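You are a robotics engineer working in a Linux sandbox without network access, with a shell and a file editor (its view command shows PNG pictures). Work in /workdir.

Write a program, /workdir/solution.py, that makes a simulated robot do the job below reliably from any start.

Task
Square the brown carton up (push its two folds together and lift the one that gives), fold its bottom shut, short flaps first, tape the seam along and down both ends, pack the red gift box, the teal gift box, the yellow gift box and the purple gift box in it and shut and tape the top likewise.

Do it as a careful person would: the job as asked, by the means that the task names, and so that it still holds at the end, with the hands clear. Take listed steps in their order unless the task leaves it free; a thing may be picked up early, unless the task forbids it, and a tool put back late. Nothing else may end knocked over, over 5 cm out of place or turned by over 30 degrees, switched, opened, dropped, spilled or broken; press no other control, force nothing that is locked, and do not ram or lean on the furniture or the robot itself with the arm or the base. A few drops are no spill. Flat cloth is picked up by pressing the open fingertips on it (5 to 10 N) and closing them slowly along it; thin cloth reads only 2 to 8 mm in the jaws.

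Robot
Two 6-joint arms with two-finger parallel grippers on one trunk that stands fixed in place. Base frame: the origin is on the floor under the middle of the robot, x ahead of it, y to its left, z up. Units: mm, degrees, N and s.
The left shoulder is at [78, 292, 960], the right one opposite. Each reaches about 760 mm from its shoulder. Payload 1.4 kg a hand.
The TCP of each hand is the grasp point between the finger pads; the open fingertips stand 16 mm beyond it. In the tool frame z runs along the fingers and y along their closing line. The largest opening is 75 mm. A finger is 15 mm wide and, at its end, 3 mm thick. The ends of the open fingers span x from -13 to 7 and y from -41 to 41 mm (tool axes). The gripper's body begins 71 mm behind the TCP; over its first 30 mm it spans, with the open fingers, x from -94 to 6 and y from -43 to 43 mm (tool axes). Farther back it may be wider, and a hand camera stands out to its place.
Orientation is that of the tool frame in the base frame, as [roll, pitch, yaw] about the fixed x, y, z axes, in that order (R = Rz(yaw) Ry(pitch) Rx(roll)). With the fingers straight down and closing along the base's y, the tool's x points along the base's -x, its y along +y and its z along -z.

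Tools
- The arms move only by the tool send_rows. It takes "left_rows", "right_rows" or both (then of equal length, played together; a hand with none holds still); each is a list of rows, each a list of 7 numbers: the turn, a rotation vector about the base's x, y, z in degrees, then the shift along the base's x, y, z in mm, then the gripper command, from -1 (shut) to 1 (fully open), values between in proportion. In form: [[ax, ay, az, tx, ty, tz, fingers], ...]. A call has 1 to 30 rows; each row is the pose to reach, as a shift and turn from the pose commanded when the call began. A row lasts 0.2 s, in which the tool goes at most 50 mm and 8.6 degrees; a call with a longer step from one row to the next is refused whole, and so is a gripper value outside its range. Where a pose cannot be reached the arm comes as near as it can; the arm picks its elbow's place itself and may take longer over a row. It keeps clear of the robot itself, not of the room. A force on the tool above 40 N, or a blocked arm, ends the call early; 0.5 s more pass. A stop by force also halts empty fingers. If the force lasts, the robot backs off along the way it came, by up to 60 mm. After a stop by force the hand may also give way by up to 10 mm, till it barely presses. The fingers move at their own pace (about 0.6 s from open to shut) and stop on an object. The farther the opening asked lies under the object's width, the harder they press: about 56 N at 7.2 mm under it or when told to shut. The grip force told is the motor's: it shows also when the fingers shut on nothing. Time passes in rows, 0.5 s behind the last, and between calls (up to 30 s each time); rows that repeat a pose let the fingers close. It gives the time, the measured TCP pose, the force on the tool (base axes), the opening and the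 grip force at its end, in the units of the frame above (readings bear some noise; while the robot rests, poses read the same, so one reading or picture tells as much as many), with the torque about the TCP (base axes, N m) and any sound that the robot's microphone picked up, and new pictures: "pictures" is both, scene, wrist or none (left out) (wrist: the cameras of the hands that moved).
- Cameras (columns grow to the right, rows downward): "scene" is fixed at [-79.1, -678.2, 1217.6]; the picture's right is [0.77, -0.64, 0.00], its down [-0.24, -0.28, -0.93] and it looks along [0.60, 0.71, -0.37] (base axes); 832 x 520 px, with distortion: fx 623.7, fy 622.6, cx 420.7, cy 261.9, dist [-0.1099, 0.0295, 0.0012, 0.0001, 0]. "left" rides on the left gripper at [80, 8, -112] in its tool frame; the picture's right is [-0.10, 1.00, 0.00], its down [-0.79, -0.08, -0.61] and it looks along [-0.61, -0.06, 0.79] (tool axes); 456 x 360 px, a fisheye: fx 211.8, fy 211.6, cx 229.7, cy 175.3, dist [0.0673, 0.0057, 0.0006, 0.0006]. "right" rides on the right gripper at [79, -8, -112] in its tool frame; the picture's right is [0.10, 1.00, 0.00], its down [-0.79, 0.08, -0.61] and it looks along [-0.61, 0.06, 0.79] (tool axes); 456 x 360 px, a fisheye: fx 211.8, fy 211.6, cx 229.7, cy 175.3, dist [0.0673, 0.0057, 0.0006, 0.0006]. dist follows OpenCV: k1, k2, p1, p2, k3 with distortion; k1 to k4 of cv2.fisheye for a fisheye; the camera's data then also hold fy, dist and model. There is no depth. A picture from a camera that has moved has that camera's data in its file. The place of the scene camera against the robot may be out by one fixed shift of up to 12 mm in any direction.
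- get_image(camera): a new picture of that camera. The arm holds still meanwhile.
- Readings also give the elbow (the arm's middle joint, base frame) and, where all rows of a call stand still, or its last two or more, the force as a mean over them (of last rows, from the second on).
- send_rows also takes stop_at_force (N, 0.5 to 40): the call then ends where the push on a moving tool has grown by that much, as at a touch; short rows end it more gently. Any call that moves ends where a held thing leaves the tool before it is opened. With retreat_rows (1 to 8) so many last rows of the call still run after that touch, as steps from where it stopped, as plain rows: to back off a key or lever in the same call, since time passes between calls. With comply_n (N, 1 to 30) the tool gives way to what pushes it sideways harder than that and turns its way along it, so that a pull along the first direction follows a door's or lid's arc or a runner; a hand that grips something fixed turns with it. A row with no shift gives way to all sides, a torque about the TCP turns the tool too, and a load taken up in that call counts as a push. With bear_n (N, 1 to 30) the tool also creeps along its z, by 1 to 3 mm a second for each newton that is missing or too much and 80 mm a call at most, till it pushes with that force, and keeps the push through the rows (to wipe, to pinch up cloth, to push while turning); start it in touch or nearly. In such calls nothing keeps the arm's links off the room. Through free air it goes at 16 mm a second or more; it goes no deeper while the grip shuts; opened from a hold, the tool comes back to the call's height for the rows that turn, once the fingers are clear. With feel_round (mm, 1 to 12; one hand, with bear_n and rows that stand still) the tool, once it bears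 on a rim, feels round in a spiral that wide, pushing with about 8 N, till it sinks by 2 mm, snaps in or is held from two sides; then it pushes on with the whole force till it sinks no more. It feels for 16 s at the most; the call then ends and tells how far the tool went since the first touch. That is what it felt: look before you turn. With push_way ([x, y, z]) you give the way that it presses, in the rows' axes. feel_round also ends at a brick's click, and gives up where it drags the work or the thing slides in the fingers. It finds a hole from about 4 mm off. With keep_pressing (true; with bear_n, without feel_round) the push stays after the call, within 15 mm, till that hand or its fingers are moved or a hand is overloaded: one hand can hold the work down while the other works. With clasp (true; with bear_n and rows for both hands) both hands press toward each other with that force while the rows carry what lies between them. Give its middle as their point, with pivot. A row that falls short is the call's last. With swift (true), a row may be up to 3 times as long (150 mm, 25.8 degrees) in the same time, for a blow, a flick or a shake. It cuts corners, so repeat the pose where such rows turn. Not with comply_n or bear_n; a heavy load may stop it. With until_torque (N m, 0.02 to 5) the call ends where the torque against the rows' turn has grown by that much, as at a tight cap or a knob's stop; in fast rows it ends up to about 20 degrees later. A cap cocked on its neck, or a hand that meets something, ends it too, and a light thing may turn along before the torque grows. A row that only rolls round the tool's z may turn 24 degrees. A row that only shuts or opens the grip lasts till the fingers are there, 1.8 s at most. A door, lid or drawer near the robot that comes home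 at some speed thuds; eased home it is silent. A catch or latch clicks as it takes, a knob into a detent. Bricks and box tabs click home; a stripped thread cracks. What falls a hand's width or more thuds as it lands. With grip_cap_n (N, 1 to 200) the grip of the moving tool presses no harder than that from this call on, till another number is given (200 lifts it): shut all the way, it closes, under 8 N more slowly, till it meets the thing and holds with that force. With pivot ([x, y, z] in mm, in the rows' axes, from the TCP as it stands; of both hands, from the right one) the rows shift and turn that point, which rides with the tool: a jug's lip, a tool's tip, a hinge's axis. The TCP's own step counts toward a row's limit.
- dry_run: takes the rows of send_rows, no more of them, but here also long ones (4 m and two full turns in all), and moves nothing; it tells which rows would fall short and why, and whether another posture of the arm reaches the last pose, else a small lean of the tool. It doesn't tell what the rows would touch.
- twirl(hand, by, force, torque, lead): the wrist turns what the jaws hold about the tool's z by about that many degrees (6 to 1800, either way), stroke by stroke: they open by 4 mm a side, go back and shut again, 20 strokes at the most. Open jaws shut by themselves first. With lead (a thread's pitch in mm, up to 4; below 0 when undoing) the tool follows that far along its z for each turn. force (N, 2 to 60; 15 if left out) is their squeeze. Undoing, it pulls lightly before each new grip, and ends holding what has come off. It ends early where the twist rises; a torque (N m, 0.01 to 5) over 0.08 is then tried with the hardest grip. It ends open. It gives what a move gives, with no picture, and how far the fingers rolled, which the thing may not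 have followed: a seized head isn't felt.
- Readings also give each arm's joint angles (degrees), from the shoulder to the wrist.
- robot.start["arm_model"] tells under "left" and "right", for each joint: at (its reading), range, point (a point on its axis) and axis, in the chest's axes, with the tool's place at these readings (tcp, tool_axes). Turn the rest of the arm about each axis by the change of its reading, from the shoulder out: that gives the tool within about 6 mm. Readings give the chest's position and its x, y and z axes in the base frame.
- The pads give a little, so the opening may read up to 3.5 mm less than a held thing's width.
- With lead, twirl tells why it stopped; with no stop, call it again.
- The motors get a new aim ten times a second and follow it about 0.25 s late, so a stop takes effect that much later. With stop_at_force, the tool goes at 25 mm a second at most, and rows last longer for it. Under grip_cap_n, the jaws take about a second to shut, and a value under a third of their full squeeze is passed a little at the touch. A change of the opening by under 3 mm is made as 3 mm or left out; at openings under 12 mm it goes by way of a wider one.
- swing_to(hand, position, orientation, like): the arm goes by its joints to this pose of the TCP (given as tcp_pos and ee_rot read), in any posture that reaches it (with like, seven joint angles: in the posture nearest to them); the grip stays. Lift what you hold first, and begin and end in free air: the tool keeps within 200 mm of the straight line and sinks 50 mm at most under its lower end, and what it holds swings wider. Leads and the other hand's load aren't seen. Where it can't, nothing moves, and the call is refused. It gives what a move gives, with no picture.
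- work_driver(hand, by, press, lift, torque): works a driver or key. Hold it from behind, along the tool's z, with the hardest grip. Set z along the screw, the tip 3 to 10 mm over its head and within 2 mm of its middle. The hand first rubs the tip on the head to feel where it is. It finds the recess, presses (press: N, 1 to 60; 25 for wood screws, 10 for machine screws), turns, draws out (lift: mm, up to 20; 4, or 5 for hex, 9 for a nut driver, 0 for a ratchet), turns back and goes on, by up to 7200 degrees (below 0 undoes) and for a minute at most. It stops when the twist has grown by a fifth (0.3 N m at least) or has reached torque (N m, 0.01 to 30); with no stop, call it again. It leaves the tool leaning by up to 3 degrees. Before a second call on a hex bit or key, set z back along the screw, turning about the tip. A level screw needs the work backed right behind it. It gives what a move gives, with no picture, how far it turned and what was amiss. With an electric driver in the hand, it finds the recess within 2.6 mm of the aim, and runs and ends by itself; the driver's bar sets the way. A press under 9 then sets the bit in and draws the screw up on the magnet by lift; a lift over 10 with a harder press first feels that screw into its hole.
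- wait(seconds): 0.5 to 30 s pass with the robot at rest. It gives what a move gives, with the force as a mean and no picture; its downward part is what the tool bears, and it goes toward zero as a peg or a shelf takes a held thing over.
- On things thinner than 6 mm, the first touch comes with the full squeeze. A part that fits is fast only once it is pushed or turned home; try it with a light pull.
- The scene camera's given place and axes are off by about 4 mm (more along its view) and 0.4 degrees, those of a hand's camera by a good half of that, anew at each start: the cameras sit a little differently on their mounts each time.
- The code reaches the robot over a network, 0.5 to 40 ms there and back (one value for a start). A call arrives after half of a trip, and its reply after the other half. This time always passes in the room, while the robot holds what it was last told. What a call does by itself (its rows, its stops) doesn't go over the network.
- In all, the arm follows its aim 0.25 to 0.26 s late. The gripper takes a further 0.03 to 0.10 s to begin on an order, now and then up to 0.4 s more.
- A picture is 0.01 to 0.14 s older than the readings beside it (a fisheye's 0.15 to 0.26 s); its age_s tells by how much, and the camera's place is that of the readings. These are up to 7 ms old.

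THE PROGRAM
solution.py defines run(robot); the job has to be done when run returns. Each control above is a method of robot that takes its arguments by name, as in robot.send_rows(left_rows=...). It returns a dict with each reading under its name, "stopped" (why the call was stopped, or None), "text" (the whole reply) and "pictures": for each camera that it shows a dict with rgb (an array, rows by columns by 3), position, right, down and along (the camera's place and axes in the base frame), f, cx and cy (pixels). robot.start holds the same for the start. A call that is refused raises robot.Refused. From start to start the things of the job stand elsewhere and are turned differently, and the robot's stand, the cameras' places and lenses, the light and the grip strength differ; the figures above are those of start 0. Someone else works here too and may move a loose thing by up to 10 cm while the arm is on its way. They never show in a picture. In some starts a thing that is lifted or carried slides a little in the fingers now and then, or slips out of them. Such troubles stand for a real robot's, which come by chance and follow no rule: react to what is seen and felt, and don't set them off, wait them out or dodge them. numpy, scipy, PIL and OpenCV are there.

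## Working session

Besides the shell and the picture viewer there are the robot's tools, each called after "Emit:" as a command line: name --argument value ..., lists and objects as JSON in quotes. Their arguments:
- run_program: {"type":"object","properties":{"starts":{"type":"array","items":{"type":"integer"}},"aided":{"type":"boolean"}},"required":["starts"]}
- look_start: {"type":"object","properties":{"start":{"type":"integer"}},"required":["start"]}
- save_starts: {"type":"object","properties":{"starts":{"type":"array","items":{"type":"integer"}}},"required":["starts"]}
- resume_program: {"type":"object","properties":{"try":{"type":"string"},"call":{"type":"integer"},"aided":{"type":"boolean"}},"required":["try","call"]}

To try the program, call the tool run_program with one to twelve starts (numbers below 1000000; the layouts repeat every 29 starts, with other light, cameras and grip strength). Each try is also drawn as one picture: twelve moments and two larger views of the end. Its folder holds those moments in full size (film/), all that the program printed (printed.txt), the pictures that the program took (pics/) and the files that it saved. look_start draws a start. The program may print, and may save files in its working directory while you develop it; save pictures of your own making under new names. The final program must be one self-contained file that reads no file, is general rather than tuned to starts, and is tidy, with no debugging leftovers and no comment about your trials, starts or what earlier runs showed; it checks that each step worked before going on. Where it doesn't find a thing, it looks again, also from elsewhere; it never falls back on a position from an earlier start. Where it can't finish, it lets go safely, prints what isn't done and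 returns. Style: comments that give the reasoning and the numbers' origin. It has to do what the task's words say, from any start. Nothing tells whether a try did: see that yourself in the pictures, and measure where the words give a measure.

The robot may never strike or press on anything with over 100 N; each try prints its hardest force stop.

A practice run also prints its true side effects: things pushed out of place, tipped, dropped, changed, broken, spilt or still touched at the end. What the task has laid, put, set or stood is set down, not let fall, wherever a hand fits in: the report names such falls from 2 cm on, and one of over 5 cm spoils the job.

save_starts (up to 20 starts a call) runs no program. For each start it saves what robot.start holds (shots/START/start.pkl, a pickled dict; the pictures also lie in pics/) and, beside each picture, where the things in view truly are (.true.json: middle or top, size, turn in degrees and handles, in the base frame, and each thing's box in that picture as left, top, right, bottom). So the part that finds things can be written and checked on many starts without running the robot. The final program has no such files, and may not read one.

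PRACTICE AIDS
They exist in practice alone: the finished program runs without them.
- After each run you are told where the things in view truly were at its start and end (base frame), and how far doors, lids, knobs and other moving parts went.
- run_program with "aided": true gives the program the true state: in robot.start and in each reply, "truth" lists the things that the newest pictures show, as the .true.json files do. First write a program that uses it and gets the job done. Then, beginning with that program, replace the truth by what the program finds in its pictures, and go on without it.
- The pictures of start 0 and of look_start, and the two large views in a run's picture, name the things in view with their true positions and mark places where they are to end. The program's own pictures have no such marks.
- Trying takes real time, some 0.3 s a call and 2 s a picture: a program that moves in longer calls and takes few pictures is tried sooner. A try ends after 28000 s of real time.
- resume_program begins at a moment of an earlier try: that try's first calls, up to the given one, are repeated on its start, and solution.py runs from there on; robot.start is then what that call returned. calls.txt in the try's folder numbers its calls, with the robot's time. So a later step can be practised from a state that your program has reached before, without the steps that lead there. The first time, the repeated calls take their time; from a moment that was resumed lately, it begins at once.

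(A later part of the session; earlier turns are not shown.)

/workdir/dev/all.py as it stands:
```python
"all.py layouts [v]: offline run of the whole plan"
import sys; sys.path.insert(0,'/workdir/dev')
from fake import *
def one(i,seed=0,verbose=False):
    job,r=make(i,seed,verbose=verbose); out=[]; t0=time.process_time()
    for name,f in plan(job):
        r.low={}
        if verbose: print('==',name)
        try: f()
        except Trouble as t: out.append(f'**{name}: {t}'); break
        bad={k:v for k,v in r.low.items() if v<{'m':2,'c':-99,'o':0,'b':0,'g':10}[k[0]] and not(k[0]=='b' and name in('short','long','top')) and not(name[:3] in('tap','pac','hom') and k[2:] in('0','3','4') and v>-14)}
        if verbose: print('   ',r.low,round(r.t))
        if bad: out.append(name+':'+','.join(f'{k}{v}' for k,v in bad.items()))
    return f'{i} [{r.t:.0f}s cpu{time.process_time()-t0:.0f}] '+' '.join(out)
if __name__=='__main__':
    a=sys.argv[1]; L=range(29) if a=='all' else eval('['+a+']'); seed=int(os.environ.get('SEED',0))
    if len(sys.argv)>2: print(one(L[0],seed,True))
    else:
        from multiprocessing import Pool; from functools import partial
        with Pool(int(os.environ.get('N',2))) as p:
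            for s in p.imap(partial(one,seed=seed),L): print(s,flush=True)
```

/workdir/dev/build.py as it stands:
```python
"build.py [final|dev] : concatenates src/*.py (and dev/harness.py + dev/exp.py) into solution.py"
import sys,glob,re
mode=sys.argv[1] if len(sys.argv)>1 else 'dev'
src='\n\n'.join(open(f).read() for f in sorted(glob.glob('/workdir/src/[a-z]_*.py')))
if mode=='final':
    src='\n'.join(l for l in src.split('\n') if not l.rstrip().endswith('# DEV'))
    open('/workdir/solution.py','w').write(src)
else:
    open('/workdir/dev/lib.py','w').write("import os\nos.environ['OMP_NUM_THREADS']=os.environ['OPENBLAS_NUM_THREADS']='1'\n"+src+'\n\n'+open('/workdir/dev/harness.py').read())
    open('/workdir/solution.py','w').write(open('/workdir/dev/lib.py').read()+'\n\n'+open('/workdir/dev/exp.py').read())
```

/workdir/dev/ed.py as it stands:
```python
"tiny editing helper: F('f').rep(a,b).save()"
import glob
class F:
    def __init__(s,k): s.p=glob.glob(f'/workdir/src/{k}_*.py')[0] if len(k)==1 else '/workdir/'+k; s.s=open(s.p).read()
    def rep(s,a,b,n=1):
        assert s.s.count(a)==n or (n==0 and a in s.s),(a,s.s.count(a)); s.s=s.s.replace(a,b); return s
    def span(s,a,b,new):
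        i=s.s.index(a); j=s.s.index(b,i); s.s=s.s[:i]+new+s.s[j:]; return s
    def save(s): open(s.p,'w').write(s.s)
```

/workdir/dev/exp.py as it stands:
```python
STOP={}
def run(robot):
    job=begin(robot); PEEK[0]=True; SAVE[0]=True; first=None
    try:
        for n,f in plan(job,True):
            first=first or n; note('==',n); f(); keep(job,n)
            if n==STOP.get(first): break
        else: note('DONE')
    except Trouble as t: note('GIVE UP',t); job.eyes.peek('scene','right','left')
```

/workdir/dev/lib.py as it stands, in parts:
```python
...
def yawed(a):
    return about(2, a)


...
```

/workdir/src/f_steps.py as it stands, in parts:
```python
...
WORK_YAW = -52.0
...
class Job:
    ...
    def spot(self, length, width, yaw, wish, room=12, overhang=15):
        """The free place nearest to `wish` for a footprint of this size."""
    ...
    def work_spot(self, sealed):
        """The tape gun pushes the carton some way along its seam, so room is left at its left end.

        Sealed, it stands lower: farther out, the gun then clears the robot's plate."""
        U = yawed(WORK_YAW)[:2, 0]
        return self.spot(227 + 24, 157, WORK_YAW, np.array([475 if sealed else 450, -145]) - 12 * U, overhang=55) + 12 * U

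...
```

```bash
cd /workdir; ls runs | tail -20; for s in 66 67 68 69 71; do echo $s; grep -E "^(LOOK|== )" runs/080_start$s/say.txt | awk '/^==/{printf "%s ", $2} /^LOOK/{print $0}' | cut -c1-100 | sed -n '4,30p' | grep -v pack; done
```

```text
076_start61
076_start64
076_start65
077_start58
078_start58
079_start58
079_start61
079_start64
080_start66
080_start67
080_start68
080_start69
080_start70
080_start71
081_start77
081_start79
081_start85
081_start88
081_start89
081_start99
66
stand LOOK 90 [ 447.9 -158.6  -51.4   65.5    0.4    0.9    0.6    1. ] up
square LOOK 93 [ 451.3 -143.3  -52.4   91.    -0.2    0.8    0.9    1. ] up
short LOOK 93 [ 451.1 -142.   -52.4   89.2   90.9   91.9    0.1    1.6] up
long LOOK 90 [ 452.  -143.8  -52.8   90.8   90.1   90.6   50.1   53.4] up
tape LOOK 91 [ 451.8 -143.8  -52.6   91.    90.1   91.    49.4   53.2] up
LOOK 87 [ 451.7 -144.2  -52.5   91.3   90.    90.    89.    89.9] up
LOOK 89 [ 451.8 -144.3  -52.5   91.2   90.    90.    88.2   89.7] up
tip LOOK 93 [ 483.8 -140.9  -76.7   89.1   -0.4    1.4   -0.7    0.6] lying
up LOOK 88 [ 470.9 -155.5  -52.    88.8    1.9    2.2    1.3    2.3] up
top LOOK 80 [ 469.8 -154.6  -51.9   88.7   90.    90.    50.2   52.6] up
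tape2 LOOK 83 [ 470.5 -155.5  -52.    88.2   90.    90.    86.6   90. ] up
LOOK 83 [ 470.4 -155.2  -51.9   88.4   90.    90.    84.3   89.5] up
home LOOK 85 [ 470.2 -155.3  -51.7   88.3   90.    90.    83.7   89.7] up
67
stand LOOK 92 [ 446.3 -150.8  -51.5   70.3    0.9    1.7    0.7    0.6] up
square LOOK 95 [ 452.9 -145.3  -51.9   92.2    0.9    0.1    0.1    1.5] up
short LOOK 94 [ 454.1 -147.5  -52.4   90.3   90.    90.    -0.     1.5] up
long LOOK 92 [ 454.9 -148.9  -52.6   92.2   90.    90.    48.9   53.1] up
tape LOOK 91 [ 454.5 -149.6  -52.7   92.3   90.    90.1   49.    53. ] up
LOOK 90 [ 454.7 -149.2  -52.6   92.1   89.9   90.    88.1   88.8] up
LOOK 91 [ 454.7 -149.2  -52.6   92.1   89.8   90.    88.2   88.6] up
tip LOOK 95 [ 428.1 -135.6  -62.9   88.7    1.1   -0.8    2.3   -0.3] lying
up LOOK 91 [ 462.  -155.4  -52.4   89.1    0.     1.5    1.2    1. ] up
top LOOK 84 [ 462.  -153.7  -51.7   89.1   90.    90.    51.5   53. ] up
tape2 LOOK 92 [ 466.5 -156.4  -50.    88.9   89.9   90.    86.7   87.7] up
LOOK 91 [ 466.7 -156.7  -50.    88.9   89.8   90.    85.8   87.1] up
home LOOK 91 [ 466.2 -156.6  -50.2   89.1   89.8   90.    86.    87.3] up
68
square LOOK 91 [ 454.3 -153.8  -52.    90.2   -0.4   -0.4    0.1    1.4] up
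short LOOK 89 [ 455.  -154.5  -52.1   89.6   90.3   89.2   -0.3    1.4] up
long LOOK 90 [ 456.2 -156.7  -54.9   92.2   90.3   88.8    1.6    3. ] up
long LOOK 91 [ 456.8 -157.   -55.    92.4   89.7   88.9   50.2   52.3] up
tape LOOK 91 [ 456.8 -157.   -55.    92.3   89.5   88.5   50.2   52.5] up
LOOK 89 [ 455.8 -157.5  -55.1   92.7   90.    90.    87.8   89.3] up
LOOK 91 [ 455.9 -157.6  -55.1   92.7   90.    90.    87.6   88.6] up
tip LOOK 91 [ 489.7 -136.8  -76.9   87.5   -1.3    1.8    2.1   -0.1] lying
up LOOK 90 [ 465.7 -164.7  -52.8   87.6    0.1    1.6    0.8    2.2] up
top LOOK 87 [ 461.3 -173.3  -56.7   87.5   90.    90.    44.6   46.5] up
tape2 LOOK 87 [ 461.9 -173.4  -56.4   87.5   90.    90.    86.1   89.3] up
LOOK 87 [ 462.  -173.6  -56.4   87.6   90.    90.    84.9   90. ] up
home LOOK 87 [ 462.  -173.6  -56.4   87.6   90.    90.    84.8   89.6] up
69
square LOOK 89 [ 451.9 -147.6  -52.2   90.2    1.8    5.     0.2    1.9] up
short LOOK 89 [ 452.1 -149.7  -52.2   89.8   89.9   90.    -0.4    1.6] up
long LOOK 85 [ 452.9 -149.1  -52.6   90.2   90.1   90.    49.7   53.9] up
tape LOOK 85 [ 452.4 -149.7  -52.5   90.2   90.1   90.    50.2   53.8] up
LOOK 86 [ 463.3 -158.8  -49.1   89.9   89.8   90.    88.8   89.4] up
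LOOK 90 [ 463.5 -158.8  -49.1   89.7   89.7   90.    85.6   88.8] up
tip LOOK 88 [ 492.8 -148.4  -76.3   91.     0.2    3.1    3.    -1.8] lying
up LOOK 85 [ 439.  -160.5  -53.2   93.2    2.3    1.2    2.2    0.5] up
top LOOK 88 [ 441.  -162.6  -52.9   91.1   90.    90.    52.2   52. ] up
tape2 LOOK 89 [ 443.7 -165.5  -52.1   91.3   89.9   90.    88.4   87.3] up
LOOK 91 [ 443.8 -165.4  -52.    91.2   89.8   90.    87.7   86.5] up
home LOOK 87 [ 443.6 -165.5  -52.    91.4   89.7   90.    87.    86.8] up
71
stand LOOK 85 [ 425.5 -166.6  -52.3   66.4   -0.3   -0.6   -0.2    5.4] up
square LOOK 85 [ 443.5 -153.9  -51.7   89.6    1.9   -1.6   -1.7    4. ] up
short LOOK 82 [ 443.1 -152.8  -51.7   89.5   90.    90.1   -2.3    3.2] up
long LOOK 81 [ 443.1 -153.1  -52.1   90.    90.    90.    49.2   53.6] up
tape LOOK 82 [ 443.  -153.1  -51.9   89.8   90.    90.    48.7   53.8] up
LOOK 80 [ 454.1 -162.8  -47.6   89.2   90.    90.    88.9   90. ] up
LOOK 81 [ 454.3 -162.9  -47.7   89.    90.    90.    88.9   90.3] up
tip LOOK 85 [ 487.6 -158.6  -75.2   90.7    1.4    1.3    3.7    0. ] lying
up LOOK 85 [ 448.7 -173.1  -51.6   90.6    0.9    0.5    1.6    2.3] up
top LOOK 83 [ 447.6 -173.2  -52.    90.9   90.    90.    51.4   51.3] up
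tape2 LOOK 86 [ 454.7 -179.3  -49.5   90.5   90.    90.    88.2   88.2] up
LOOK 89 [ 454.7 -179.4  -49.6   90.5   90.    90.    87.7   88. ] up
home LOOK 90 [ 454.7 -179.4  -49.5   90.4   90.    90.    86.8   88. ] up
```

```bash
cd /workdir/dev; grep -n "WORK_YAW\|work_spot" ../src/*.py *.py | grep -v "^lib\|src_v"; python3 - <<'E'
from ed import F
F('f').rep("WORK_YAW = -52.0\n","").rep("""    def work_spot(self, sealed):
        \"\"\"The tape gun pushes the carton some way along its seam, so room is left at its left end.

        Sealed, it stands lower: farther out, the gun then clears the robot's plate.\"\"\"
        U = yawed(WORK_YAW)[:2, 0]
        return self.spot(227 + 24, 157, WORK_YAW, np.array([475 if sealed else 450, -145]) - 12 * U, overhang=55) + 12 * U
""","""    def work_spot(self, sealed):
        \"\"\"(x, y, yaw) at which both arms reach round the standing carton, with room for the gun at its left end.

        Sealed, it stands lower: farther out, the gun then clears the robot's plate.\"\"\"
        x, yaw = (475, -52) if sealed else (450, -50)
        U = yawed(yaw)[:2, 0]
        return *(self.spot(227 + 24, 157, yaw, np.array([x, -145]) - 12 * U, overhang=55) + 12 * U), yaw
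""").rep("*self.work_spot(box.sealed), WORK_YAW, box","*self.work_spot(box.sealed), box").save()
E
cd ..; python3 dev/build.py; rm -rf dev/snap/*; time python3 dev/all.py 4,7,12,17,18,27
```

```text
../src/f_steps.py:3:WORK_YAW = -52.0
../src/f_steps.py:233:    def work_spot(self, sealed):
../src/f_steps.py:237:        U = yawed(WORK_YAW)[:2, 0]
../src/f_steps.py:238:        return self.spot(227 + 24, 157, WORK_YAW, np.array([475 if sealed else 450, -145]) - 12 * U, overhang=55) + 12 * U
../src/f_steps.py:375:        goal = self.berth = Carton.standing(*self.work_spot(box.sealed), WORK_YAW, box.corner, box.sealed)
map.py:6:    job,r=make(20,1,noise=(0,0,0)); P=dict(plan(job)); P['survey'](); lib.WORK_YAW=yaw
map.py:9:    job.work_spot=lambda *a:np.array([x,y]); out=[]; N=[]
4 [862s cpu40] tape:gap9
7 [856s cpu43] 
12 [882s cpu46] 
17 [862s cpu43] 
18 [891s cpu43] 
27 [848s cpu43] 
real	2m13.264s
user	3m43.905s
sys	0m35.145s
```

Emit:
run_program --starts '[116,120,123,127,128,133,134,135,137,138,143,130]' --aided true

```text
start 116: the program ran to its end; ended at 318 s after 179 calls; force stops 0; side effects: none; picture: runs/082_start116/film.png
truly, at the start (base frame, mm): brown carton middle [458.0, -33.0, 742.0], turned -75.0 degrees; red gift box middle [521.0, 204.0, 786.0], turned 104.0 degrees; brown carton inside top [415.0, -45.0, 818.0], turned -75.0 degrees; teal gift box middle [502.0, 303.0, 786.0], turned 97.0 degrees; yellow gift box middle [422.0, 186.0, 786.0], turned 99.0 degrees; purple gift box middle [404.0, 285.0, 786.0], turned 106.0 degrees; brown carton left bottom flap middle [366.0, -21.0, 748.0], turned to 0.0 degrees (shut 90.0, open 0.0); brown carton front bottom flap middle [372.0, -56.0, 742.0], turned to 0.0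 degrees (shut 90.0, open 0.0); gift board middle [462.0, 244.0, 744.0], turned 101.0 degrees; brown carton left wall middle [448.0, 1.0, 748.0], turned to 2.0 degrees (shut 90.0, open 0.0); brown carton back bottom flap middle [411.0, -201.0, 751.0], turned to 0.0 degrees (shut 90.0, open 0.0); brown carton right bottom flap middle [424.0, -234.0, 744.0], turned to -0.0 degrees (shut 90.0, open 0.0); brown carton back wall middle [497.0, -177.0, 751.0], turned to 178.0 degrees (shut 90.0, open 0.0); brown carton left top flap middle [530.0, 23.0, 748.0], turned to 0.0 degrees (shut 90.0, open 0.0); brown carton front top flap middle [543.0, -10.0, 742.0], turned to 0.0 degrees (shut 90.0, open 0.0); brown carton right wall middle [506.0, -212.0, 744.0], turned to 2.0 degrees (shut 90.0, open 0.0)
truly, at the end (base frame, mm): brown carton middle [387.0, -197.0, 866.0], turned -50.0 degrees; brown carton inside top [447.0, -148.0, 911.0], turned -50.0 degrees; teal gift box middle [502.0, 303.0, 786.0], turned 97.0 degrees; yellow gift box middle [422.0, 186.0, 786.0], turned 99.0 degrees; purple gift box middle [404.0, 285.0, 786.0], turned 106.0 degrees; brown carton back bottom flap middle [506.0, -99.0, 955.0], turned to -0.1 degrees (shut 90.0, open 0.0); brown carton front bottom flap middle [388.0, -197.0, 955.0], turned to 0.1 degrees (shut 90.0, open 0.0); brown carton right bottom flap middle [494.0, -205.0, 913.0], turned to 90.0 degrees (shut 90.0, open 0.0); brown carton back wall middle [506.0, -99.0, 866.0], turned to 90.1 degrees (shut 90.0, open 0.0); brown carton left bottom flap middle [400.0, -91.0, 911.0], turned to 93.1 degrees (shut 90.0, open 0.0); brown carton right wall middle [518.0, -234.0, 866.0], turned to 89.9 degrees (shut 90.0, open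 0.0); brown carton left wall middle [376.0, -62.0, 866.0], turned to 89.9 degrees (shut 90.0, open 0.0); brown carton back top flap middle [506.0, -100.0, 778.0], turned to 0.6 degrees (shut 90.0, open 0.0); brown carton front top flap middle [388.0, -197.0, 778.0], turned to 0.6 degrees (shut 90.0, open 0.0); brown carton right top flap middle [518.0, -234.0, 782.0], turned to 0.0 degrees (shut 90.0, open 0.0); brown carton left top flap middle [376.0, -62.0, 782.0], turned to 0.0 degrees (shut 90.0, open 0.0)
truly, parts that move: brown carton left bottom flap turns from 90 (shut) to 0 (open) degrees: 0 at the start, 0 to 153.8 on the way, 93.1 at the end; brown carton front bottom flap turns from 90 (shut) to 0 (open) degrees: 0 at the start, -0.3 to 0.4 on the way, 0.1 at the end; brown carton left wall turns from 90 (shut) to 0 (open) degrees: 2 at the start, 2 to 135 on the way, 89.9 at the end; brown carton back bottom flap turns from 90 (shut) to 0 (open) degrees: 0 at the start, -15.6 to 11 on the way, -0.1 at the end; brown carton right bottom flap turns from 90 (shut) to 0 (open) degrees: -0 at the start, -1 to 148.9 on the way, 90 at the end; brown carton back wall turns from 90 (shut) to 0 (open) degrees: 178 at the start, 45 to 178 on the way, 90.1 at the end; brown carton left top flap turns from 90 (shut) to 0 (open) degrees: 0 at the start, 0 to 0 on the way, 0 at the end; brown carton front top flap turns from 90 (shut) to 0 (open) degrees: 0 at the start, 0 to 0.7 on the way, 0.6 at the end
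Trouble: a move was cut short: left hand out of reach, approached as far as the arm can
Trouble: a move was cut short: left hand out of reach, approached as far as the arm can
Trouble: a move was cut short: left hand out of reach, approached as far as the arm can
Trouble: a move was cut short: left hand out of reach, approached as far as the arm can

start 120: the program ran to its end; ended at 1171 s after 672 calls; force stops 0; side effects: none; picture: runs/082_start120/film.png
truly, at the start (base frame, mm): red gift box middle [628.0, 74.0, 786.0], turned 102.0 degrees; brown carton inside top [488.0, -131.0, 818.0], turned -92.0 degrees; teal gift box middle [612.0, 173.0, 786.0], turned 95.0 degrees; yellow gift box middle [529.0, 58.0, 786.0], turned 97.0 degrees; purple gift box middle [513.0, 156.0, 786.0], turned 104.0 degrees; brown carton left bottom flap middle [450.0, -94.0, 748.0], turned to 0.0 degrees (shut 90.0, open 0.0); brown carton front bottom flap middle [444.0, -129.0, 742.0], turned to 0.0 degrees (shut 90.0, open 0.0); brown carton back bottom flap middle [438.0, -279.0, 751.0], turned to 0.0 degrees (shut 90.0, open 0.0); brown carton left wall middle [534.0, -98.0, 748.0], turned to 2.0 degrees (shut 90.0, open 0.0); brown carton right bottom flap middle [440.0, -314.0, 744.0], turned to -0.0 degrees (shut 90.0, open 0.0); gift board middle [570.0, 115.0, 744.0], turned 99.0 degrees; brown carton back wall middle [527.0, -283.0, 751.0], turned to 178.0 degrees (shut 90.0, open 0.0); brown carton right wall middle [525.0, -318.0, 744.0], turned to 2.0 degrees (shut 90.0, open 0.0); brown carton left top flap middle [619.0, -101.0, 748.0], turned to 0.0 degrees (shut 90.0, open 0.0); brown carton front top flap middle [622.0, -137.0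, 742.0], turned to 0.0 degrees (shut 90.0, open 0.0); brown carton back top flap middle [615.0, -286.0, 751.0], turned to 0.0 degrees (shut 90.0, open 0.0)
truly, at the end (base frame, mm): brown carton middle [538.0, -113.0, 792.0], turned -53.0 degrees; brown carton left top flap middle [432.0, -100.0, 839.0], turned to 90.0 degrees (shut 90.0, open 0.0); brown carton back top flap middle [446.0, -182.0, 843.0], turned to 90.2 degrees (shut 90.0, open 0.0); brown carton left wall middle [410.0, -69.0, 792.0], turned to 90.1 degrees (shut 90.0, open 0.0); brown carton back wall middle [415.0, -204.0, 792.0], turned to 89.9 degrees (shut 90.0, open 0.0); brown carton front top flap middle [508.0, -136.0, 843.0], turned to 90.3 degrees (shut 90.0, open 0.0); brown carton right top flap middle [521.0, -217.0, 838.0], turned to 92.0 degrees (shut 90.0, open 0.0); brown carton back bottom flap middle [446.0, -182.0, 742.0], turned to 90.0 degrees (shut 90.0, open 0.0); brown carton right wall middle [544.0, -248.0, 792.0], turned to 90.1 degrees (shut 90.0, open 0.0); gift board middle [570.0, 115.0, 744.0], turned 99.0 degrees
truly, parts that move: brown carton left bottom flap turns from 90 (shut) to 0 (open) degrees: 0 at the start, 0 to 152.1 on the way, 89.7 at the end; brown carton front bottom flap turns from 90 (shut) to 0 (open) degrees: 0 at the start, -1.3 to 90.3 on the way, 90 at the end; brown carton back bottom flap turns from 90 (shut) to 0 (open) degrees: 0 at the start, -11.4 to 90.3 on the way, 90 at the end; brown carton left wall turns from 90 (shut) to 0 (open) degrees: 2 at the start, 2 to 133.6 on the way, 90.1 at the end; brown carton right bottom flap turns from 90 (shut) to 0 (open) degrees: -0 at the start, -2.8 to 148.6 on the way, 89.7 at the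 end; brown carton back wall turns from 90 (shut) to 0 (open) degrees: 178 at the start, 46.4 to 178 on the way, 89.9 at the end; brown carton right wall turns from 90 (shut) to 0 (open) degrees: 2 at the start, 2 to 133.6 on the way, 90.1 at the end; brown carton left top flap turns from 90 (shut) to 0 (open) degrees: 0 at the start, 0 to 102.7 on the way, 90 at the end

start 123: the program ran to its end; ended at 1149 s after 662 calls; force stops 0; side effects: none; picture: runs/082_start123/film.png
truly, at the start (base frame, mm): brown carton middle [430.0, -137.0, 742.0], turned -68.0 degrees; red gift box middle [430.0, 165.0, 786.0], turned -82.0 degrees; brown carton inside top [388.0, -154.0, 818.0], turned -68.0 degrees; teal gift box middle [439.0, 66.0, 786.0], turned -89.0 degrees; yellow gift box middle [530.0, 174.0, 786.0], turned -87.0 degrees; purple gift box middle [538.0, 74.0, 786.0], turned -80.0 degrees; brown carton left bottom flap middle [338.0, -136.0, 748.0], turned to 0.0 degrees (shut 90.0, open 0.0); brown carton front bottom flap middle [347.0, -170.0, 742.0], turned to 0.0 degrees (shut 90.0, open 0.0); brown carton left wall middle [417.0, -104.0, 748.0], turned to 2.0 degrees (shut 90.0, open 0.0); gift board middle [484.0, 120.0, 744.0], turned -85.0 degrees; brown carton back bottom flap middle [403.0, -309.0, 751.0], turned to 0.0 degrees (shut 90.0, open 0.0); brown carton left top flap middle [495.0, -73.0, 748.0], turned to 0.0 degrees (shut 90.0, open 0.0); brown carton back wall middle [486.0, -276.0, 751.0], turned to 178.0 degrees (shut 90.0, open 0.0); brown carton right bottom flap middle [420.0, -340.0, 744.0], turned to -0.0 degrees (shut 90.0, open 0.0); brown carton front top flap middle [512.0, -104.0, 742.0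], turned to 0.0 degrees (shut 90.0, open 0.0); brown carton right wall middle [499.0, -309.0, 744.0], turned to 2.0 degrees (shut 90.0, open 0.0)
truly, at the end (base frame, mm): brown carton middle [533.0, -122.0, 792.0], turned -50.0 degrees; brown carton left top flap middle [426.0, -113.0, 839.0], turned to 90.0 degrees (shut 90.0, open 0.0); brown carton left wall middle [402.0, -84.0, 792.0], turned to 90.6 degrees (shut 90.0, open 0.0); brown carton back top flap middle [443.0, -194.0, 843.0], turned to 90.2 degrees (shut 90.0, open 0.0); brown carton back wall middle [413.0, -218.0, 792.0], turned to 89.4 degrees (shut 90.0, open 0.0); brown carton front top flap middle [503.0, -146.0, 843.0], turned to 90.3 degrees (shut 90.0, open 0.0); brown carton back bottom flap middle [443.0, -194.0, 742.0], turned to 90.0 degrees (shut 90.0, open 0.0); brown carton right top flap middle [520.0, -227.0, 838.0], turned to 91.9 degrees (shut 90.0, open 0.0); gift board middle [484.0, 120.0, 744.0], turned -85.0 degrees; brown carton right wall middle [544.0, -256.0, 792.0], turned to 90.6 degrees (shut 90.0, open 0.0)
truly, parts that move: brown carton left bottom flap turns from 90 (shut) to 0 (open) degrees: 0 at the start, 0 to 153.2 on the way, 89.7 at the end; brown carton front bottom flap turns from 90 (shut) to 0 (open) degrees: 0 at the start, -1 to 90.4 on the way, 90 at the end; brown carton left wall turns from 90 (shut) to 0 (open) degrees: 2 at the start, 2 to 135 on the way, 90.6 at the end; brown carton back bottom flap turns from 90 (shut) to 0 (open) degrees: 0 at the start, -15.5 to 90.5 on the way, 90 at the end; brown carton left top flap turns from 90 (shut) to 0 (open) degrees: 0 at the start, 0 to 102.2 on the way, 90 at the end; brown carton back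 wall turns from 90 (shut) to 0 (open) degrees: 178 at the start, 45 to 178 on the way, 89.4 at the end; brown carton right bottom flap turns from 90 (shut) to 0 (open) degrees: -0 at the start, -1.1 to 150.3 on the way, 89.7 at the end; brown carton front top flap turns from 90 (shut) to 0 (open) degrees: 0 at the start, -9.9 to 90.3 on the way, 90.3 at the end
Trouble: not where it was: yellow

start 127: the program ran to its end; ended at 447 s after 232 calls; force stops 0; side effects: carton front bottom is still touched; picture: runs/082_start127/film.png
truly, at the start (base frame, mm): red gift box middle [494.0, 54.0, 786.0], turned 10.0 degrees; brown carton inside top [486.0, -130.0, 818.0], turned -100.0 degrees; teal gift box middle [593.0, 66.0, 786.0], turned 3.0 degrees; yellow gift box middle [482.0, 153.0, 786.0], turned 5.0 degrees; purple gift box middle [581.0, 165.0, 786.0], turned 12.0 degrees; brown carton front bottom flap middle [442.0, -123.0, 742.0], turned to 0.0 degrees (shut 90.0, open 0.0); brown carton left bottom flap middle [452.0, -89.0, 748.0], turned to 0.0 degrees (shut 90.0, open 0.0); brown carton back bottom flap middle [417.0, -271.0, 751.0], turned to 0.0 degrees (shut 90.0, open 0.0); brown carton right bottom flap middle [415.0, -306.0, 744.0], turned to -0.0 degrees (shut 90.0, open 0.0); brown carton left wall middle [536.0, -103.0, 748.0], turned to 2.0 degrees (shut 90.0, open 0.0); gift board middle [537.0, 110.0, 744.0], turned 7.0 degrees; brown carton back wall middle [505.0, -286.0, 751.0], turned to 178.0 degrees (shut 90.0, open 0.0); brown carton right wall middle [499.0, -320.0, 744.0], turned to 2.0 degrees (shut 90.0, open 0.0); brown carton left top flap middle [619.0, -117.0, 748.0], turned to 0.0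 degrees (shut 90.0, open 0.0); brown carton front top flap middle [617.0, -153.0, 742.0], turned to 0.0 degrees (shut 90.0, open 0.0); brown carton back top flap middle [592.0, -300.0, 751.0], turned to 0.0 degrees (shut 90.0, open 0.0)
truly, at the end (base frame, mm): brown carton middle [222.0, -134.0, 812.0], turned -71.0 degrees; red gift box middle [494.0, 55.0, 786.0], turned 9.0 degrees; brown carton inside top [265.0, -106.0, 885.0], turned -71.0 degrees; teal gift box middle [593.0, 66.0, 786.0], turned 3.0 degrees; yellow gift box middle [482.0, 153.0, 786.0], turned 5.0 degrees; purple gift box middle [581.0, 165.0, 786.0], turned 12.0 degrees; brown carton back bottom flap middle [302.0, -75.0, 952.0], turned to 9.9 degrees (shut 90.0, open 0.0); brown carton front bottom flap middle [192.0, -130.0, 895.0], turned to 18.1 degrees (shut 90.0, open 0.0); brown carton right bottom flap middle [286.0, -173.0, 898.0], turned to 89.2 degrees (shut 90.0, open 0.0); brown carton left bottom flap middle [242.0, -34.0, 873.0], turned to 92.7 degrees (shut 90.0, open 0.0); brown carton back wall middle [347.0, -73.0, 876.0], turned to 87.6 degrees (shut 90.0, open 0.0); brown carton right wall middle [321.0, -208.0, 863.0], turned to 92.4 degrees (shut 90.0, open 0.0); brown carton left wall middle [248.0, 1.0, 826.0], turned to 92.4 degrees (shut 90.0, open 0.0); brown carton back top flap middle [388.0, -73.0, 797.0], turned to 0.3 degrees (shut 90.0, open 0.0); brown carton right top flap middle [359.0, -208.0, 787.0], turned to -0.3 degrees (shut 90.0, open 0.0); brown carton front top flap middle [263.0, -134.0, 733.0], turned to 1.1 degrees (shut 90.0, open 0.0)
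truly, parts that move: brown carton front bottom flap turns from 90 (shut) to 0 (open) degrees: 0 at the start, -1.1 to 39.4 on the way, 18.1 at the end; brown carton left bottom flap turns from 90 (shut) to 0 (open) degrees: 0 at the start, 0 to 153.9 on the way, 92.7 at the end; brown carton back bottom flap turns from 90 (shut) to 0 (open) degrees: 0 at the start, -11.1 to 25.5 on the way, 9.9 at the end; brown carton right bottom flap turns from 90 (shut) to 0 (open) degrees: -0 at the start, -2.9 to 148.4 on the way, 89.2 at the end; brown carton left wall turns from 90 (shut) to 0 (open) degrees: 2 at the start, 2 to 135 on the way, 92.4 at the end; brown carton back wall turns from 90 (shut) to 0 (open) degrees: 178 at the start, 45 to 178 on the way, 87.6 at the end; brown carton right wall turns from 90 (shut) to 0 (open) degrees: 2 at the start, 2 to 135 on the way, 92.4 at the end; brown carton left top flap turns from 90 (shut) to 0 (open) degrees: 0 at the start, 0 to 0.9 on the way, 0.9 at the end
Trouble: a grip has missed
Trouble: something is in the right hand's way

start 128: the program ran to its end; ended at 194 s after 119 calls; force stops 0; side effects: none; picture: runs/082_start128/film.png
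truly, at the start (base frame, mm): brown carton middle [403.0, -191.0, 742.0], turned -79.0 degrees; red gift box middle [380.0, 2.0, 786.0], turned 3.0 degrees; brown carton inside top [359.0, -200.0, 818.0], turned -79.0 degrees; teal gift box middle [480.0, 2.0, 786.0], turned -4.0 degrees; yellow gift box middle [380.0, 102.0, 786.0], turned -2.0 degrees; purple gift box middle [480.0, 102.0, 786.0], turned 5.0 degrees; brown carton left bottom flap middle [313.0, -173.0, 748.0], turned to 0.0 degrees (shut 90.0, open 0.0); gift board middle [430.0, 52.0, 744.0], turned 0.0 degrees; brown carton front bottom flap middle [316.0, -208.0, 742.0], turned to 0.0 degrees (shut 90.0, open 0.0); brown carton left wall middle [396.0, -157.0, 748.0], turned to 2.0 degrees (shut 90.0, open 0.0); brown carton back bottom flap middle [345.0, -355.0, 751.0], turned to 0.0 degrees (shut 90.0, open 0.0); brown carton left top flap middle [480.0, -140.0, 748.0], turned to 0.0 degrees (shut 90.0, open 0.0); brown carton back wall middle [432.0, -338.0, 751.0], turned to 178.0 degrees (shut 90.0, open 0.0); brown carton front top flap middle [490.0, -174.0, 742.0], turned to 0.0 degrees (shut 90.0, open 0.0); brown carton right bottom flap middle [355.0, -389.0, 744.0], turned to -0.0 degrees (shut 90.0, open 0.0); brown carton right wall middle [439.0, -373.0, 744.0], turned to 2.0 degrees (shut 90.0, open 0.0)
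truly, at the end (base frame, mm): brown carton middle [403.0, -191.0, 742.0], turned -79.0 degrees; red gift box middle [380.0, 2.0, 786.0], turned 3.0 degrees; brown carton inside top [359.0, -200.0, 818.0], turned -79.0 degrees; teal gift box middle [480.0, 2.0, 786.0], turned -4.0 degrees; yellow gift box middle [380.0, 102.0, 786.0], turned -2.0 degrees; purple gift box middle [480.0, 102.0, 786.0], turned 5.0 degrees; brown carton left bottom flap middle [313.0, -173.0, 748.0], turned to 0.0 degrees (shut 90.0, open 0.0); brown carton front bottom flap middle [316.0, -208.0, 742.0], turned to 0.0 degrees (shut 90.0, open 0.0); brown carton left wall middle [396.0, -157.0, 748.0], turned to 2.0 degrees (shut 90.0, open 0.0); brown carton left top flap middle [480.0, -140.0, 748.0], turned to 0.0 degrees (shut 90.0, open 0.0); gift board middle [430.0, 52.0, 744.0], turned 0.0 degrees; brown carton front top flap middle [490.0, -174.0, 742.0], turned to 0.0 degrees (shut 90.0, open 0.0); brown carton back bottom flap middle [345.0, -355.0, 751.0], turned to 0.0 degrees (shut 90.0, open 0.0); brown carton back wall middle [432.0, -338.0, 751.0], turned to 178.0 degrees (shut 90.0, open 0.0); brown carton right bottom flap middle [355.0, -389.0, 744.0], turned to -0.0 degrees (shut 90.0, open 0.0); brown carton right wall middle [439.0, -373.0, 744.0], turned to 2.0 degrees (shut 90.0, open 0.0)
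truly, parts that move: brown carton left bottom flap turns from 90 (shut) to 0 (open) degrees: 0 at the start, 0 to 0 on the way, 0 at the end; brown carton front bottom flap turns from 90 (shut) to 0 (open) degrees: 0 at the start, 0 to 0 on the way, 0 at the end; brown carton left wall turns from 90 (shut) to 0 (open) degrees: 2 at the start, 2 to 2 on the way, 2 at the end; brown carton back bottom flap turns from 90 (shut) to 0 (open) degrees: 0 at the start, 0 to 0 on the way, 0 at the end; brown carton left top flap turns from 90 (shut) to 0 (open) degrees: 0 at the start, 0 to 0 on the way, 0 at the end; brown carton back wall turns from 90 (shut) to 0 (open) degrees: 178 at the start, 178 to 178 on the way, 178 at the end; brown carton front top flap turns from 90 (shut) to 0 (open) degrees: 0 at the start, 0 to 0 on the way, 0 at the end; brown carton right bottom flap turns from 90 (shut) to 0 (open) degrees: -0 at the start, -0 to -0 on the way, -0 at the end

start 133: the program ran to its end; ended at 349 s after 193 calls; force stops 0; side effects: none; picture: runs/082_start133/film.png
truly, at the start (base frame, mm): red gift box middle [464.0, 45.0, 786.0], turned -1.0 degrees; brown carton inside top [452.0, -141.0, 818.0], turned -91.0 degrees; teal gift box middle [564.0, 37.0, 786.0], turned -8.0 degrees; yellow gift box middle [472.0, 145.0, 786.0], turned -6.0 degrees; purple gift box middle [572.0, 137.0, 786.0], turned 1.0 degrees; brown carton front bottom flap middle [408.0, -140.0, 742.0], turned to 0.0 degrees (shut 90.0, open 0.0); brown carton left bottom flap middle [412.0, -105.0, 748.0], turned to 0.0 degrees (shut 90.0, open 0.0); gift board middle [518.0, 91.0, 744.0], turned -4.0 degrees; brown carton back bottom flap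 middle [406.0, -290.0, 751.0], turned to 0.0 degrees (shut 90.0, open 0.0); brown carton right bottom flap middle [409.0, -325.0, 744.0], turned to -0.0 degrees (shut 90.0, open 0.0); brown carton left wall middle [497.0, -107.0, 748.0], turned to 2.0 degrees (shut 90.0, open 0.0); brown carton back wall middle [494.0, -292.0, 751.0], turned to 178.0 degrees (shut 90.0, open 0.0); brown carton right wall middle [494.0, -327.0, 744.0], turned to 2.0 degrees (shut 90.0, open 0.0); brown carton left top flap middle [582.0, -108.0, 748.0], turned to 0.0 degrees (shut 90.0, open 0.0); brown carton front top flap middle [585.0, -143.0, 742.0], turned to 0.0 degrees (shut 90.0, open 0.0); brown carton back top flap middle [583.0, -293.0, 751.0], turned to 0.0 degrees (shut 90.0, open 0.0)
truly, at the end (base frame, mm): brown carton middle [368.0, -201.0, 866.0], turned -50.0 degrees; brown carton inside top [427.0, -152.0, 911.0], turned -50.0 degrees; brown carton back bottom flap middle [486.0, -101.0, 955.0], turned to -0.1 degrees (shut 90.0, open 0.0); brown carton front bottom flap middle [369.0, -200.0, 955.0], turned to 0.6 degrees (shut 90.0, open 0.0); brown carton right bottom flap middle [474.0, -208.0, 913.0], turned to 89.8 degrees (shut 90.0, open 0.0); brown carton back wall middle [486.0, -101.0, 866.0], turned to 89.5 degrees (shut 90.0, open 0.0); brown carton left bottom flap middle [380.0, -94.0, 911.0], turned to 94.0 degrees (shut 90.0, open 0.0); brown carton right wall middle [498.0, -237.0, 866.0], turned to 90.5 degrees (shut 90.0, open 0.0); brown carton left wall middle [356.0, -65.0, 866.0], turned to 90.5 degrees (shut 90.0, open 0.0); brown carton back top flap middle [485.0, -102.0, 778.0], turned to 0.6 degrees (shut 90.0, open 0.0); brown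 carton front top flap middle [369.0, -200.0, 778.0], turned to 0.9 degrees (shut 90.0, open 0.0); brown carton right top flap middle [498.0, -237.0, 782.0], turned to 0.0 degrees (shut 90.0, open 0.0); brown carton left top flap middle [356.0, -65.0, 782.0], turned to 0.0 degrees (shut 90.0, open 0.0); carton leaflet middle [860.0, -225.0, 873.0], turned -90.0 degrees
truly, parts that move: brown carton front bottom flap turns from 90 (shut) to 0 (open) degrees: 0 at the start, -0.9 to 0.6 on the way, 0.6 at the end; brown carton left bottom flap turns from 90 (shut) to 0 (open) degrees: 0 at the start, 0 to 155.3 on the way, 94 at the end; brown carton back bottom flap turns from 90 (shut) to 0 (open) degrees: 0 at the start, -11 to 10 on the way, -0.1 at the end; brown carton right bottom flap turns from 90 (shut) to 0 (open) degrees: -0 at the start, -2.3 to 148.5 on the way, 89.8 at the end; brown carton left wall turns from 90 (shut) to 0 (open) degrees: 2 at the start, 2 to 135 on the way, 90.5 at the end; brown carton back wall turns from 90 (shut) to 0 (open) degrees: 178 at the start, 45 to 178 on the way, 89.5 at the end; brown carton right wall turns from 90 (shut) to 0 (open) degrees: 2 at the start, 2 to 135 on the way, 90.5 at the end; brown carton left top flap turns from 90 (shut) to 0 (open) degrees: 0 at the start, 0 to 0 on the way, 0 at the end
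Trouble: a move was cut short: left hand out of reach, approached as far as the arm can
Trouble: a move was cut short: left hand out of reach, approached as far as the arm can
Trouble: a move was cut short: left hand out of reach, approached as far as the arm can
Trouble: a move was cut short: left hand out of reach, approached as far as the arm can

start 134: the program ran to its end; ended at 1231 s after 707 calls; force stops 0; side effects: none; picture: runs/082_start134/film.png
truly, at the start (base frame, mm): brown carton middle [512.0, -90.0, 742.0], turned -83.0 degrees; red gift box middle [557.0, 249.0, 786.0], turned -100.0 degrees; brown carton inside top [468.0, -95.0, 818.0], turned -83.0 degrees; teal gift box middle [534.0, 152.0, 786.0], turned -107.0 degrees; yellow gift box middle [654.0, 226.0, 786.0], turned -105.0 degrees; purple gift box middle [631.0, 128.0, 786.0], turned -98.0 degrees; brown carton left bottom flap middle [424.0, -65.0, 748.0], turned to 0.0 degrees (shut 90.0, open 0.0); brown carton front bottom flap middle [424.0, -100.0, 742.0], turned to 0.0 degrees (shut 90.0, open 0.0); brown carton left wall middle [508.0, -55.0, 748.0], turned to 2.0 degrees (shut 90.0, open 0.0); brown carton back bottom flap middle [441.0, -249.0, 751.0], turned to 0.0 degrees (shut 90.0, open 0.0); gift board middle [594.0, 189.0, 744.0], turned -103.0 degrees; brown carton back wall middle [529.0, -239.0, 751.0], turned to 178.0 degrees (shut 90.0, open 0.0); brown carton left top flap middle [593.0, -45.0, 748.0], turned to 0.0 degrees (shut 90.0, open 0.0); brown carton front top flap middle [600.0, -80.0, 742.0], turned to 0.0 degrees (shut 90.0, open 0.0)
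truly, at the end (base frame, mm): brown carton middle [581.0, 195.0, 52.0], turned -106.0 degrees; teal gift box middle [528.0, 232.0, 44.0], turned 168.0 degrees; gift board middle [594.0, 189.0, 744.0], turned -103.0 degrees
truly, parts that move: brown carton left bottom flap turns from 90 (shut) to 0 (open) degrees: 0 at the start, 0 to 148 on the way, 89.7 at the end; brown carton front bottom flap turns from 90 (shut) to 0 (open) degrees: 0 at the start, -0.8 to 90.3 on the way, 90 at the end; brown carton left wall turns from 90 (shut) to 0 (open) degrees: 2 at the start, 2 to 134.5 on the way, 87.4 at the end; brown carton back bottom flap turns from 90 (shut) to 0 (open) degrees: 0 at the start, -11.4 to 90.3 on the way, 90 at the end; brown carton back wall turns from 90 (shut) to 0 (open) degrees: 178 at the start, 45.5 to 178 on the way, 92.6 at the end; brown carton left top flap turns from 90 (shut) to 0 (open) degrees: 0 at the start, 0 to 102.3 on the way, 88.3 at the end; brown carton front top flap turns from 90 (shut) to 0 (open) degrees: 0 at the start, -9.1 to 61.7 on the way, 32.2 at the end; brown carton back top flap turns from 90 (shut) to 0 (open) degrees: 0 at the start, -0.3 to 48.9 on the way, 29.4 at the end
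Trouble: a move was cut short: stopped in row 8 (left hand): the arm was blocked (hand on something outside); the commanded pose is now the measured one
Trouble: something is in the left hand's way
Trouble: a move was cut short: stopped in row 22 (left hand): the arm was blocked (hand on something outside); the commanded pose is now the measured one
Trouble: a move was cut short: stopped in row 7 (left hand): the arm was blocked; the commanded pose is now the measured one

start 135: the program ran to its end; ended at 1174 s after 672 calls; force stops 0; side effects: none; picture: runs/082_start135/film.png
truly, at the start (base frame, mm): brown carton middle [444.0, -88.0, 742.0], turned -79.0 degrees; red gift box middle [548.0, 157.0, 786.0], turned 105.0 degrees; brown carton inside top [400.0, -96.0, 818.0], turned -79.0 degrees; teal gift box middle [527.0, 255.0, 786.0], turned 98.0 degrees; yellow gift box middle [450.0, 136.0, 786.0], turned 100.0 degrees; purple gift box middle [429.0, 234.0, 786.0], turned 107.0 degrees; brown carton left bottom flap middle [354.0, -69.0, 748.0], turned to 0.0 degrees (shut 90.0, open 0.0); brown carton front bottom flap middle [357.0, -105.0, 742.0], turned to 0.0 degrees (shut 90.0, open 0.0); gift board middle [489.0, 196.0, 744.0], turned 102.0 degrees; brown carton left wall middle [438.0, -53.0, 748.0], turned to 2.0 degrees (shut 90.0, open 0.0); brown carton back bottom flap middle [386.0, -252.0, 751.0], turned to 0.0 degrees (shut 90.0, open 0.0); brown carton left top flap middle [521.0, -37.0, 748.0], turned to 0.0 degrees (shut 90.0, open 0.0); brown carton right bottom flap middle [396.0, -285.0, 744.0], turned to -0.0 degrees (shut 90.0, open 0.0); brown carton back wall middle [473.0, -235.0, 751.0],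 turned to 178.0 degrees (shut 90.0, open 0.0); brown carton front top flap middle [531.0, -71.0, 742.0], turned to 0.0 degrees (shut 90.0, open 0.0); brown carton right wall middle [479.0, -269.0, 744.0], turned to 2.0 degrees (shut 90.0, open 0.0)
truly, at the end (base frame, mm): brown carton middle [538.0, -114.0, 792.0], turned -49.0 degrees; brown carton left top flap middle [429.0, -107.0, 839.0], turned to 90.0 degrees (shut 90.0, open 0.0); brown carton left wall middle [405.0, -77.0, 792.0], turned to 91.7 degrees (shut 90.0, open 0.0); brown carton back top flap middle [447.0, -185.0, 843.0], turned to 90.2 degrees (shut 90.0, open 0.0); brown carton back wall middle [418.0, -210.0, 792.0], turned to 88.3 degrees (shut 90.0, open 0.0); brown carton front top flap middle [509.0, -139.0, 843.0], turned to 90.3 degrees (shut 90.0, open 0.0); brown carton back bottom flap middle [447.0, -185.0, 742.0], turned to 90.0 degrees (shut 90.0, open 0.0); brown carton right top flap middle [527.0, -217.0, 839.0], turned to 90.6 degrees (shut 90.0, open 0.0); gift board middle [489.0, 196.0, 744.0], turned 102.0 degrees; brown carton right wall middle [550.0, -247.0, 792.0], turned to 91.7 degrees (shut 90.0, open 0.0)
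truly, parts that move: brown carton left bottom flap turns from 90 (shut) to 0 (open) degrees: 0 at the start, 0 to 156.7 on the way, 89.7 at the end; brown carton front bottom flap turns from 90 (shut) to 0 (open) degrees: 0 at the start, -1.2 to 90.4 on the way, 90 at the end; brown carton left wall turns from 90 (shut) to 0 (open) degrees: 2 at the start, 2 to 135 on the way, 91.7 at the end; brown carton back bottom flap turns from 90 (shut) to 0 (open) degrees: 0 at the start, -12.1 to 90.5 on the way, 90 at the end; brown carton left top flap turns from 90 (shut) to 0 (open) degrees: 0 at the start, 0 to 102.4 on the way, 90 at the end; brown carton right bottom flap turns from 90 (shut) to 0 (open) degrees: -0 at the start, -1 to 145.9 on the way, 89.7 at the end; brown carton back wall turns from 90 (shut) to 0 (open) degrees: 178 at the start, 45 to 178 on the way, 88.3 at the end; brown carton front top flap turns from 90 (shut) to 0 (open) degrees: 0 at the start, -10.3 to 90.3 on the way, 90.3 at the end
Trouble: something is in the left hand's way

start 137: the program ran to its end; ended at 1172 s after 673 calls; force stops 0; side effects: none; picture: runs/082_start137/film.png
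truly, at the start (base frame, mm): brown carton middle [460.0, -105.0, 742.0], turned -11.0 degrees; red gift box middle [493.0, 99.0, 786.0], turned 73.0 degrees; brown carton inside top [451.0, -148.0, 818.0], turned -11.0 degrees; teal gift box middle [527.0, 193.0, 786.0], turned 66.0 degrees; yellow gift box middle [399.0, 133.0, 786.0], turned 68.0 degrees; purple gift box middle [433.0, 227.0, 786.0], turned 75.0 degrees; brown carton left bottom flap middle [409.0, -181.0, 748.0], turned to 0.0 degrees (shut 90.0, open 0.0); brown carton left wall middle [425.0, -98.0, 748.0], turned to 2.0 degrees (shut 90.0, open 0.0); brown carton front bottom flap middle [443.0, -192.0, 742.0], turned to 0.0 degrees (shut 90.0, open 0.0); brown carton left top flap middle [442.0, -14.0, 748.0], turned to 0.0 degrees (shut 90.0, open 0.0); brown carton front top flap middle [477.0, -17.0, 742.0], turned to 0.0 degrees (shut 90.0, open 0.0); gift board middle [463.0, 163.0, 744.0], turned 70.0 degrees; brown carton back wall middle [607.0, -133.0, 751.0], turned to 178.0 degrees (shut 90.0, open 0.0); brown carton back bottom flap middle [590.0, -221.0, 751.0], turned to 0.0 degrees (shut 90.0, open 0.0); brown carton back top flap middle [624.0, -46.0, 751.0], turned to 0.0 degrees (shut 90.0, open 0.0); brown carton right bottom flap middle [625.0, -223.0, 744.0], turned to -0.0 degrees (shut 90.0, open 0.0)
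truly, at the end (base frame, mm): brown carton middle [534.0, -106.0, 792.0], turned -49.0 degrees; brown carton left top flap middle [425.0, -100.0, 839.0], turned to 90.0 degrees (shut 90.0, open 0.0); brown carton back top flap middle [443.0, -178.0, 843.0], turned to 90.2 degrees (shut 90.0, open 0.0); brown carton left wall middle [401.0, -70.0, 792.0], turned to 91.9 degrees (shut 90.0, open 0.0); brown carton back wall middle [414.0, -203.0, 792.0], turned to 88.0 degrees (shut 90.0, open 0.0); brown carton front top flap middle [505.0, -131.0, 843.0], turned to 90.3 degrees (shut 90.0, open 0.0); brown carton back bottom flap middle [443.0, -178.0, 742.0], turned to 90.0 degrees (shut 90.0, open 0.0); brown carton right top flap middle [523.0, -209.0, 838.0], turned to 91.0 degrees (shut 90.0, open 0.0); gift board middle [463.0, 163.0, 744.0], turned 70.0 degrees; brown carton right wall middle [547.0, -239.0, 792.0], turned to 92.0 degrees (shut 90.0, open 0.0)
truly, parts that move: brown carton left bottom flap turns from 90 (shut) to 0 (open) degrees: 0 at the start, 0 to 152.8 on the way, 89.7 at the end; brown carton left wall turns from 90 (shut) to 0 (open) degrees: 2 at the start, 2 to 135 on the way, 91.9 at the end; brown carton front bottom flap turns from 90 (shut) to 0 (open) degrees: 0 at the start, -0.5 to 90.4 on the way, 90 at the end; brown carton left top flap turns from 90 (shut) to 0 (open) degrees: 0 at the start, -0.2 to 102.4 on the way, 90 at the end; brown carton front top flap turns from 90 (shut) to 0 (open) degrees: 0 at the start, -12.7 to 90.3 on the way, 90.3 at the end; brown carton back wall turns from 90 (shut) to 0 (open) degrees: 178 at the start, 45 to 178 on the way, 88 at the end; brown carton back bottom flap turns from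 90 (shut) to 0 (open) degrees: 0 at the start, -12.5 to 90.4 on the way, 90 at the end; brown carton back top flap turns from 90 (shut) to 0 (open) degrees: 0 at the start, -0.5 to 90.3 on the way, 90.2 at the end
Trouble: something is in the left hand's way

start 138: the program ran to its end; ended at 459 s after 254 calls; force stops 0; side effects: none; picture: runs/082_start138/film.png
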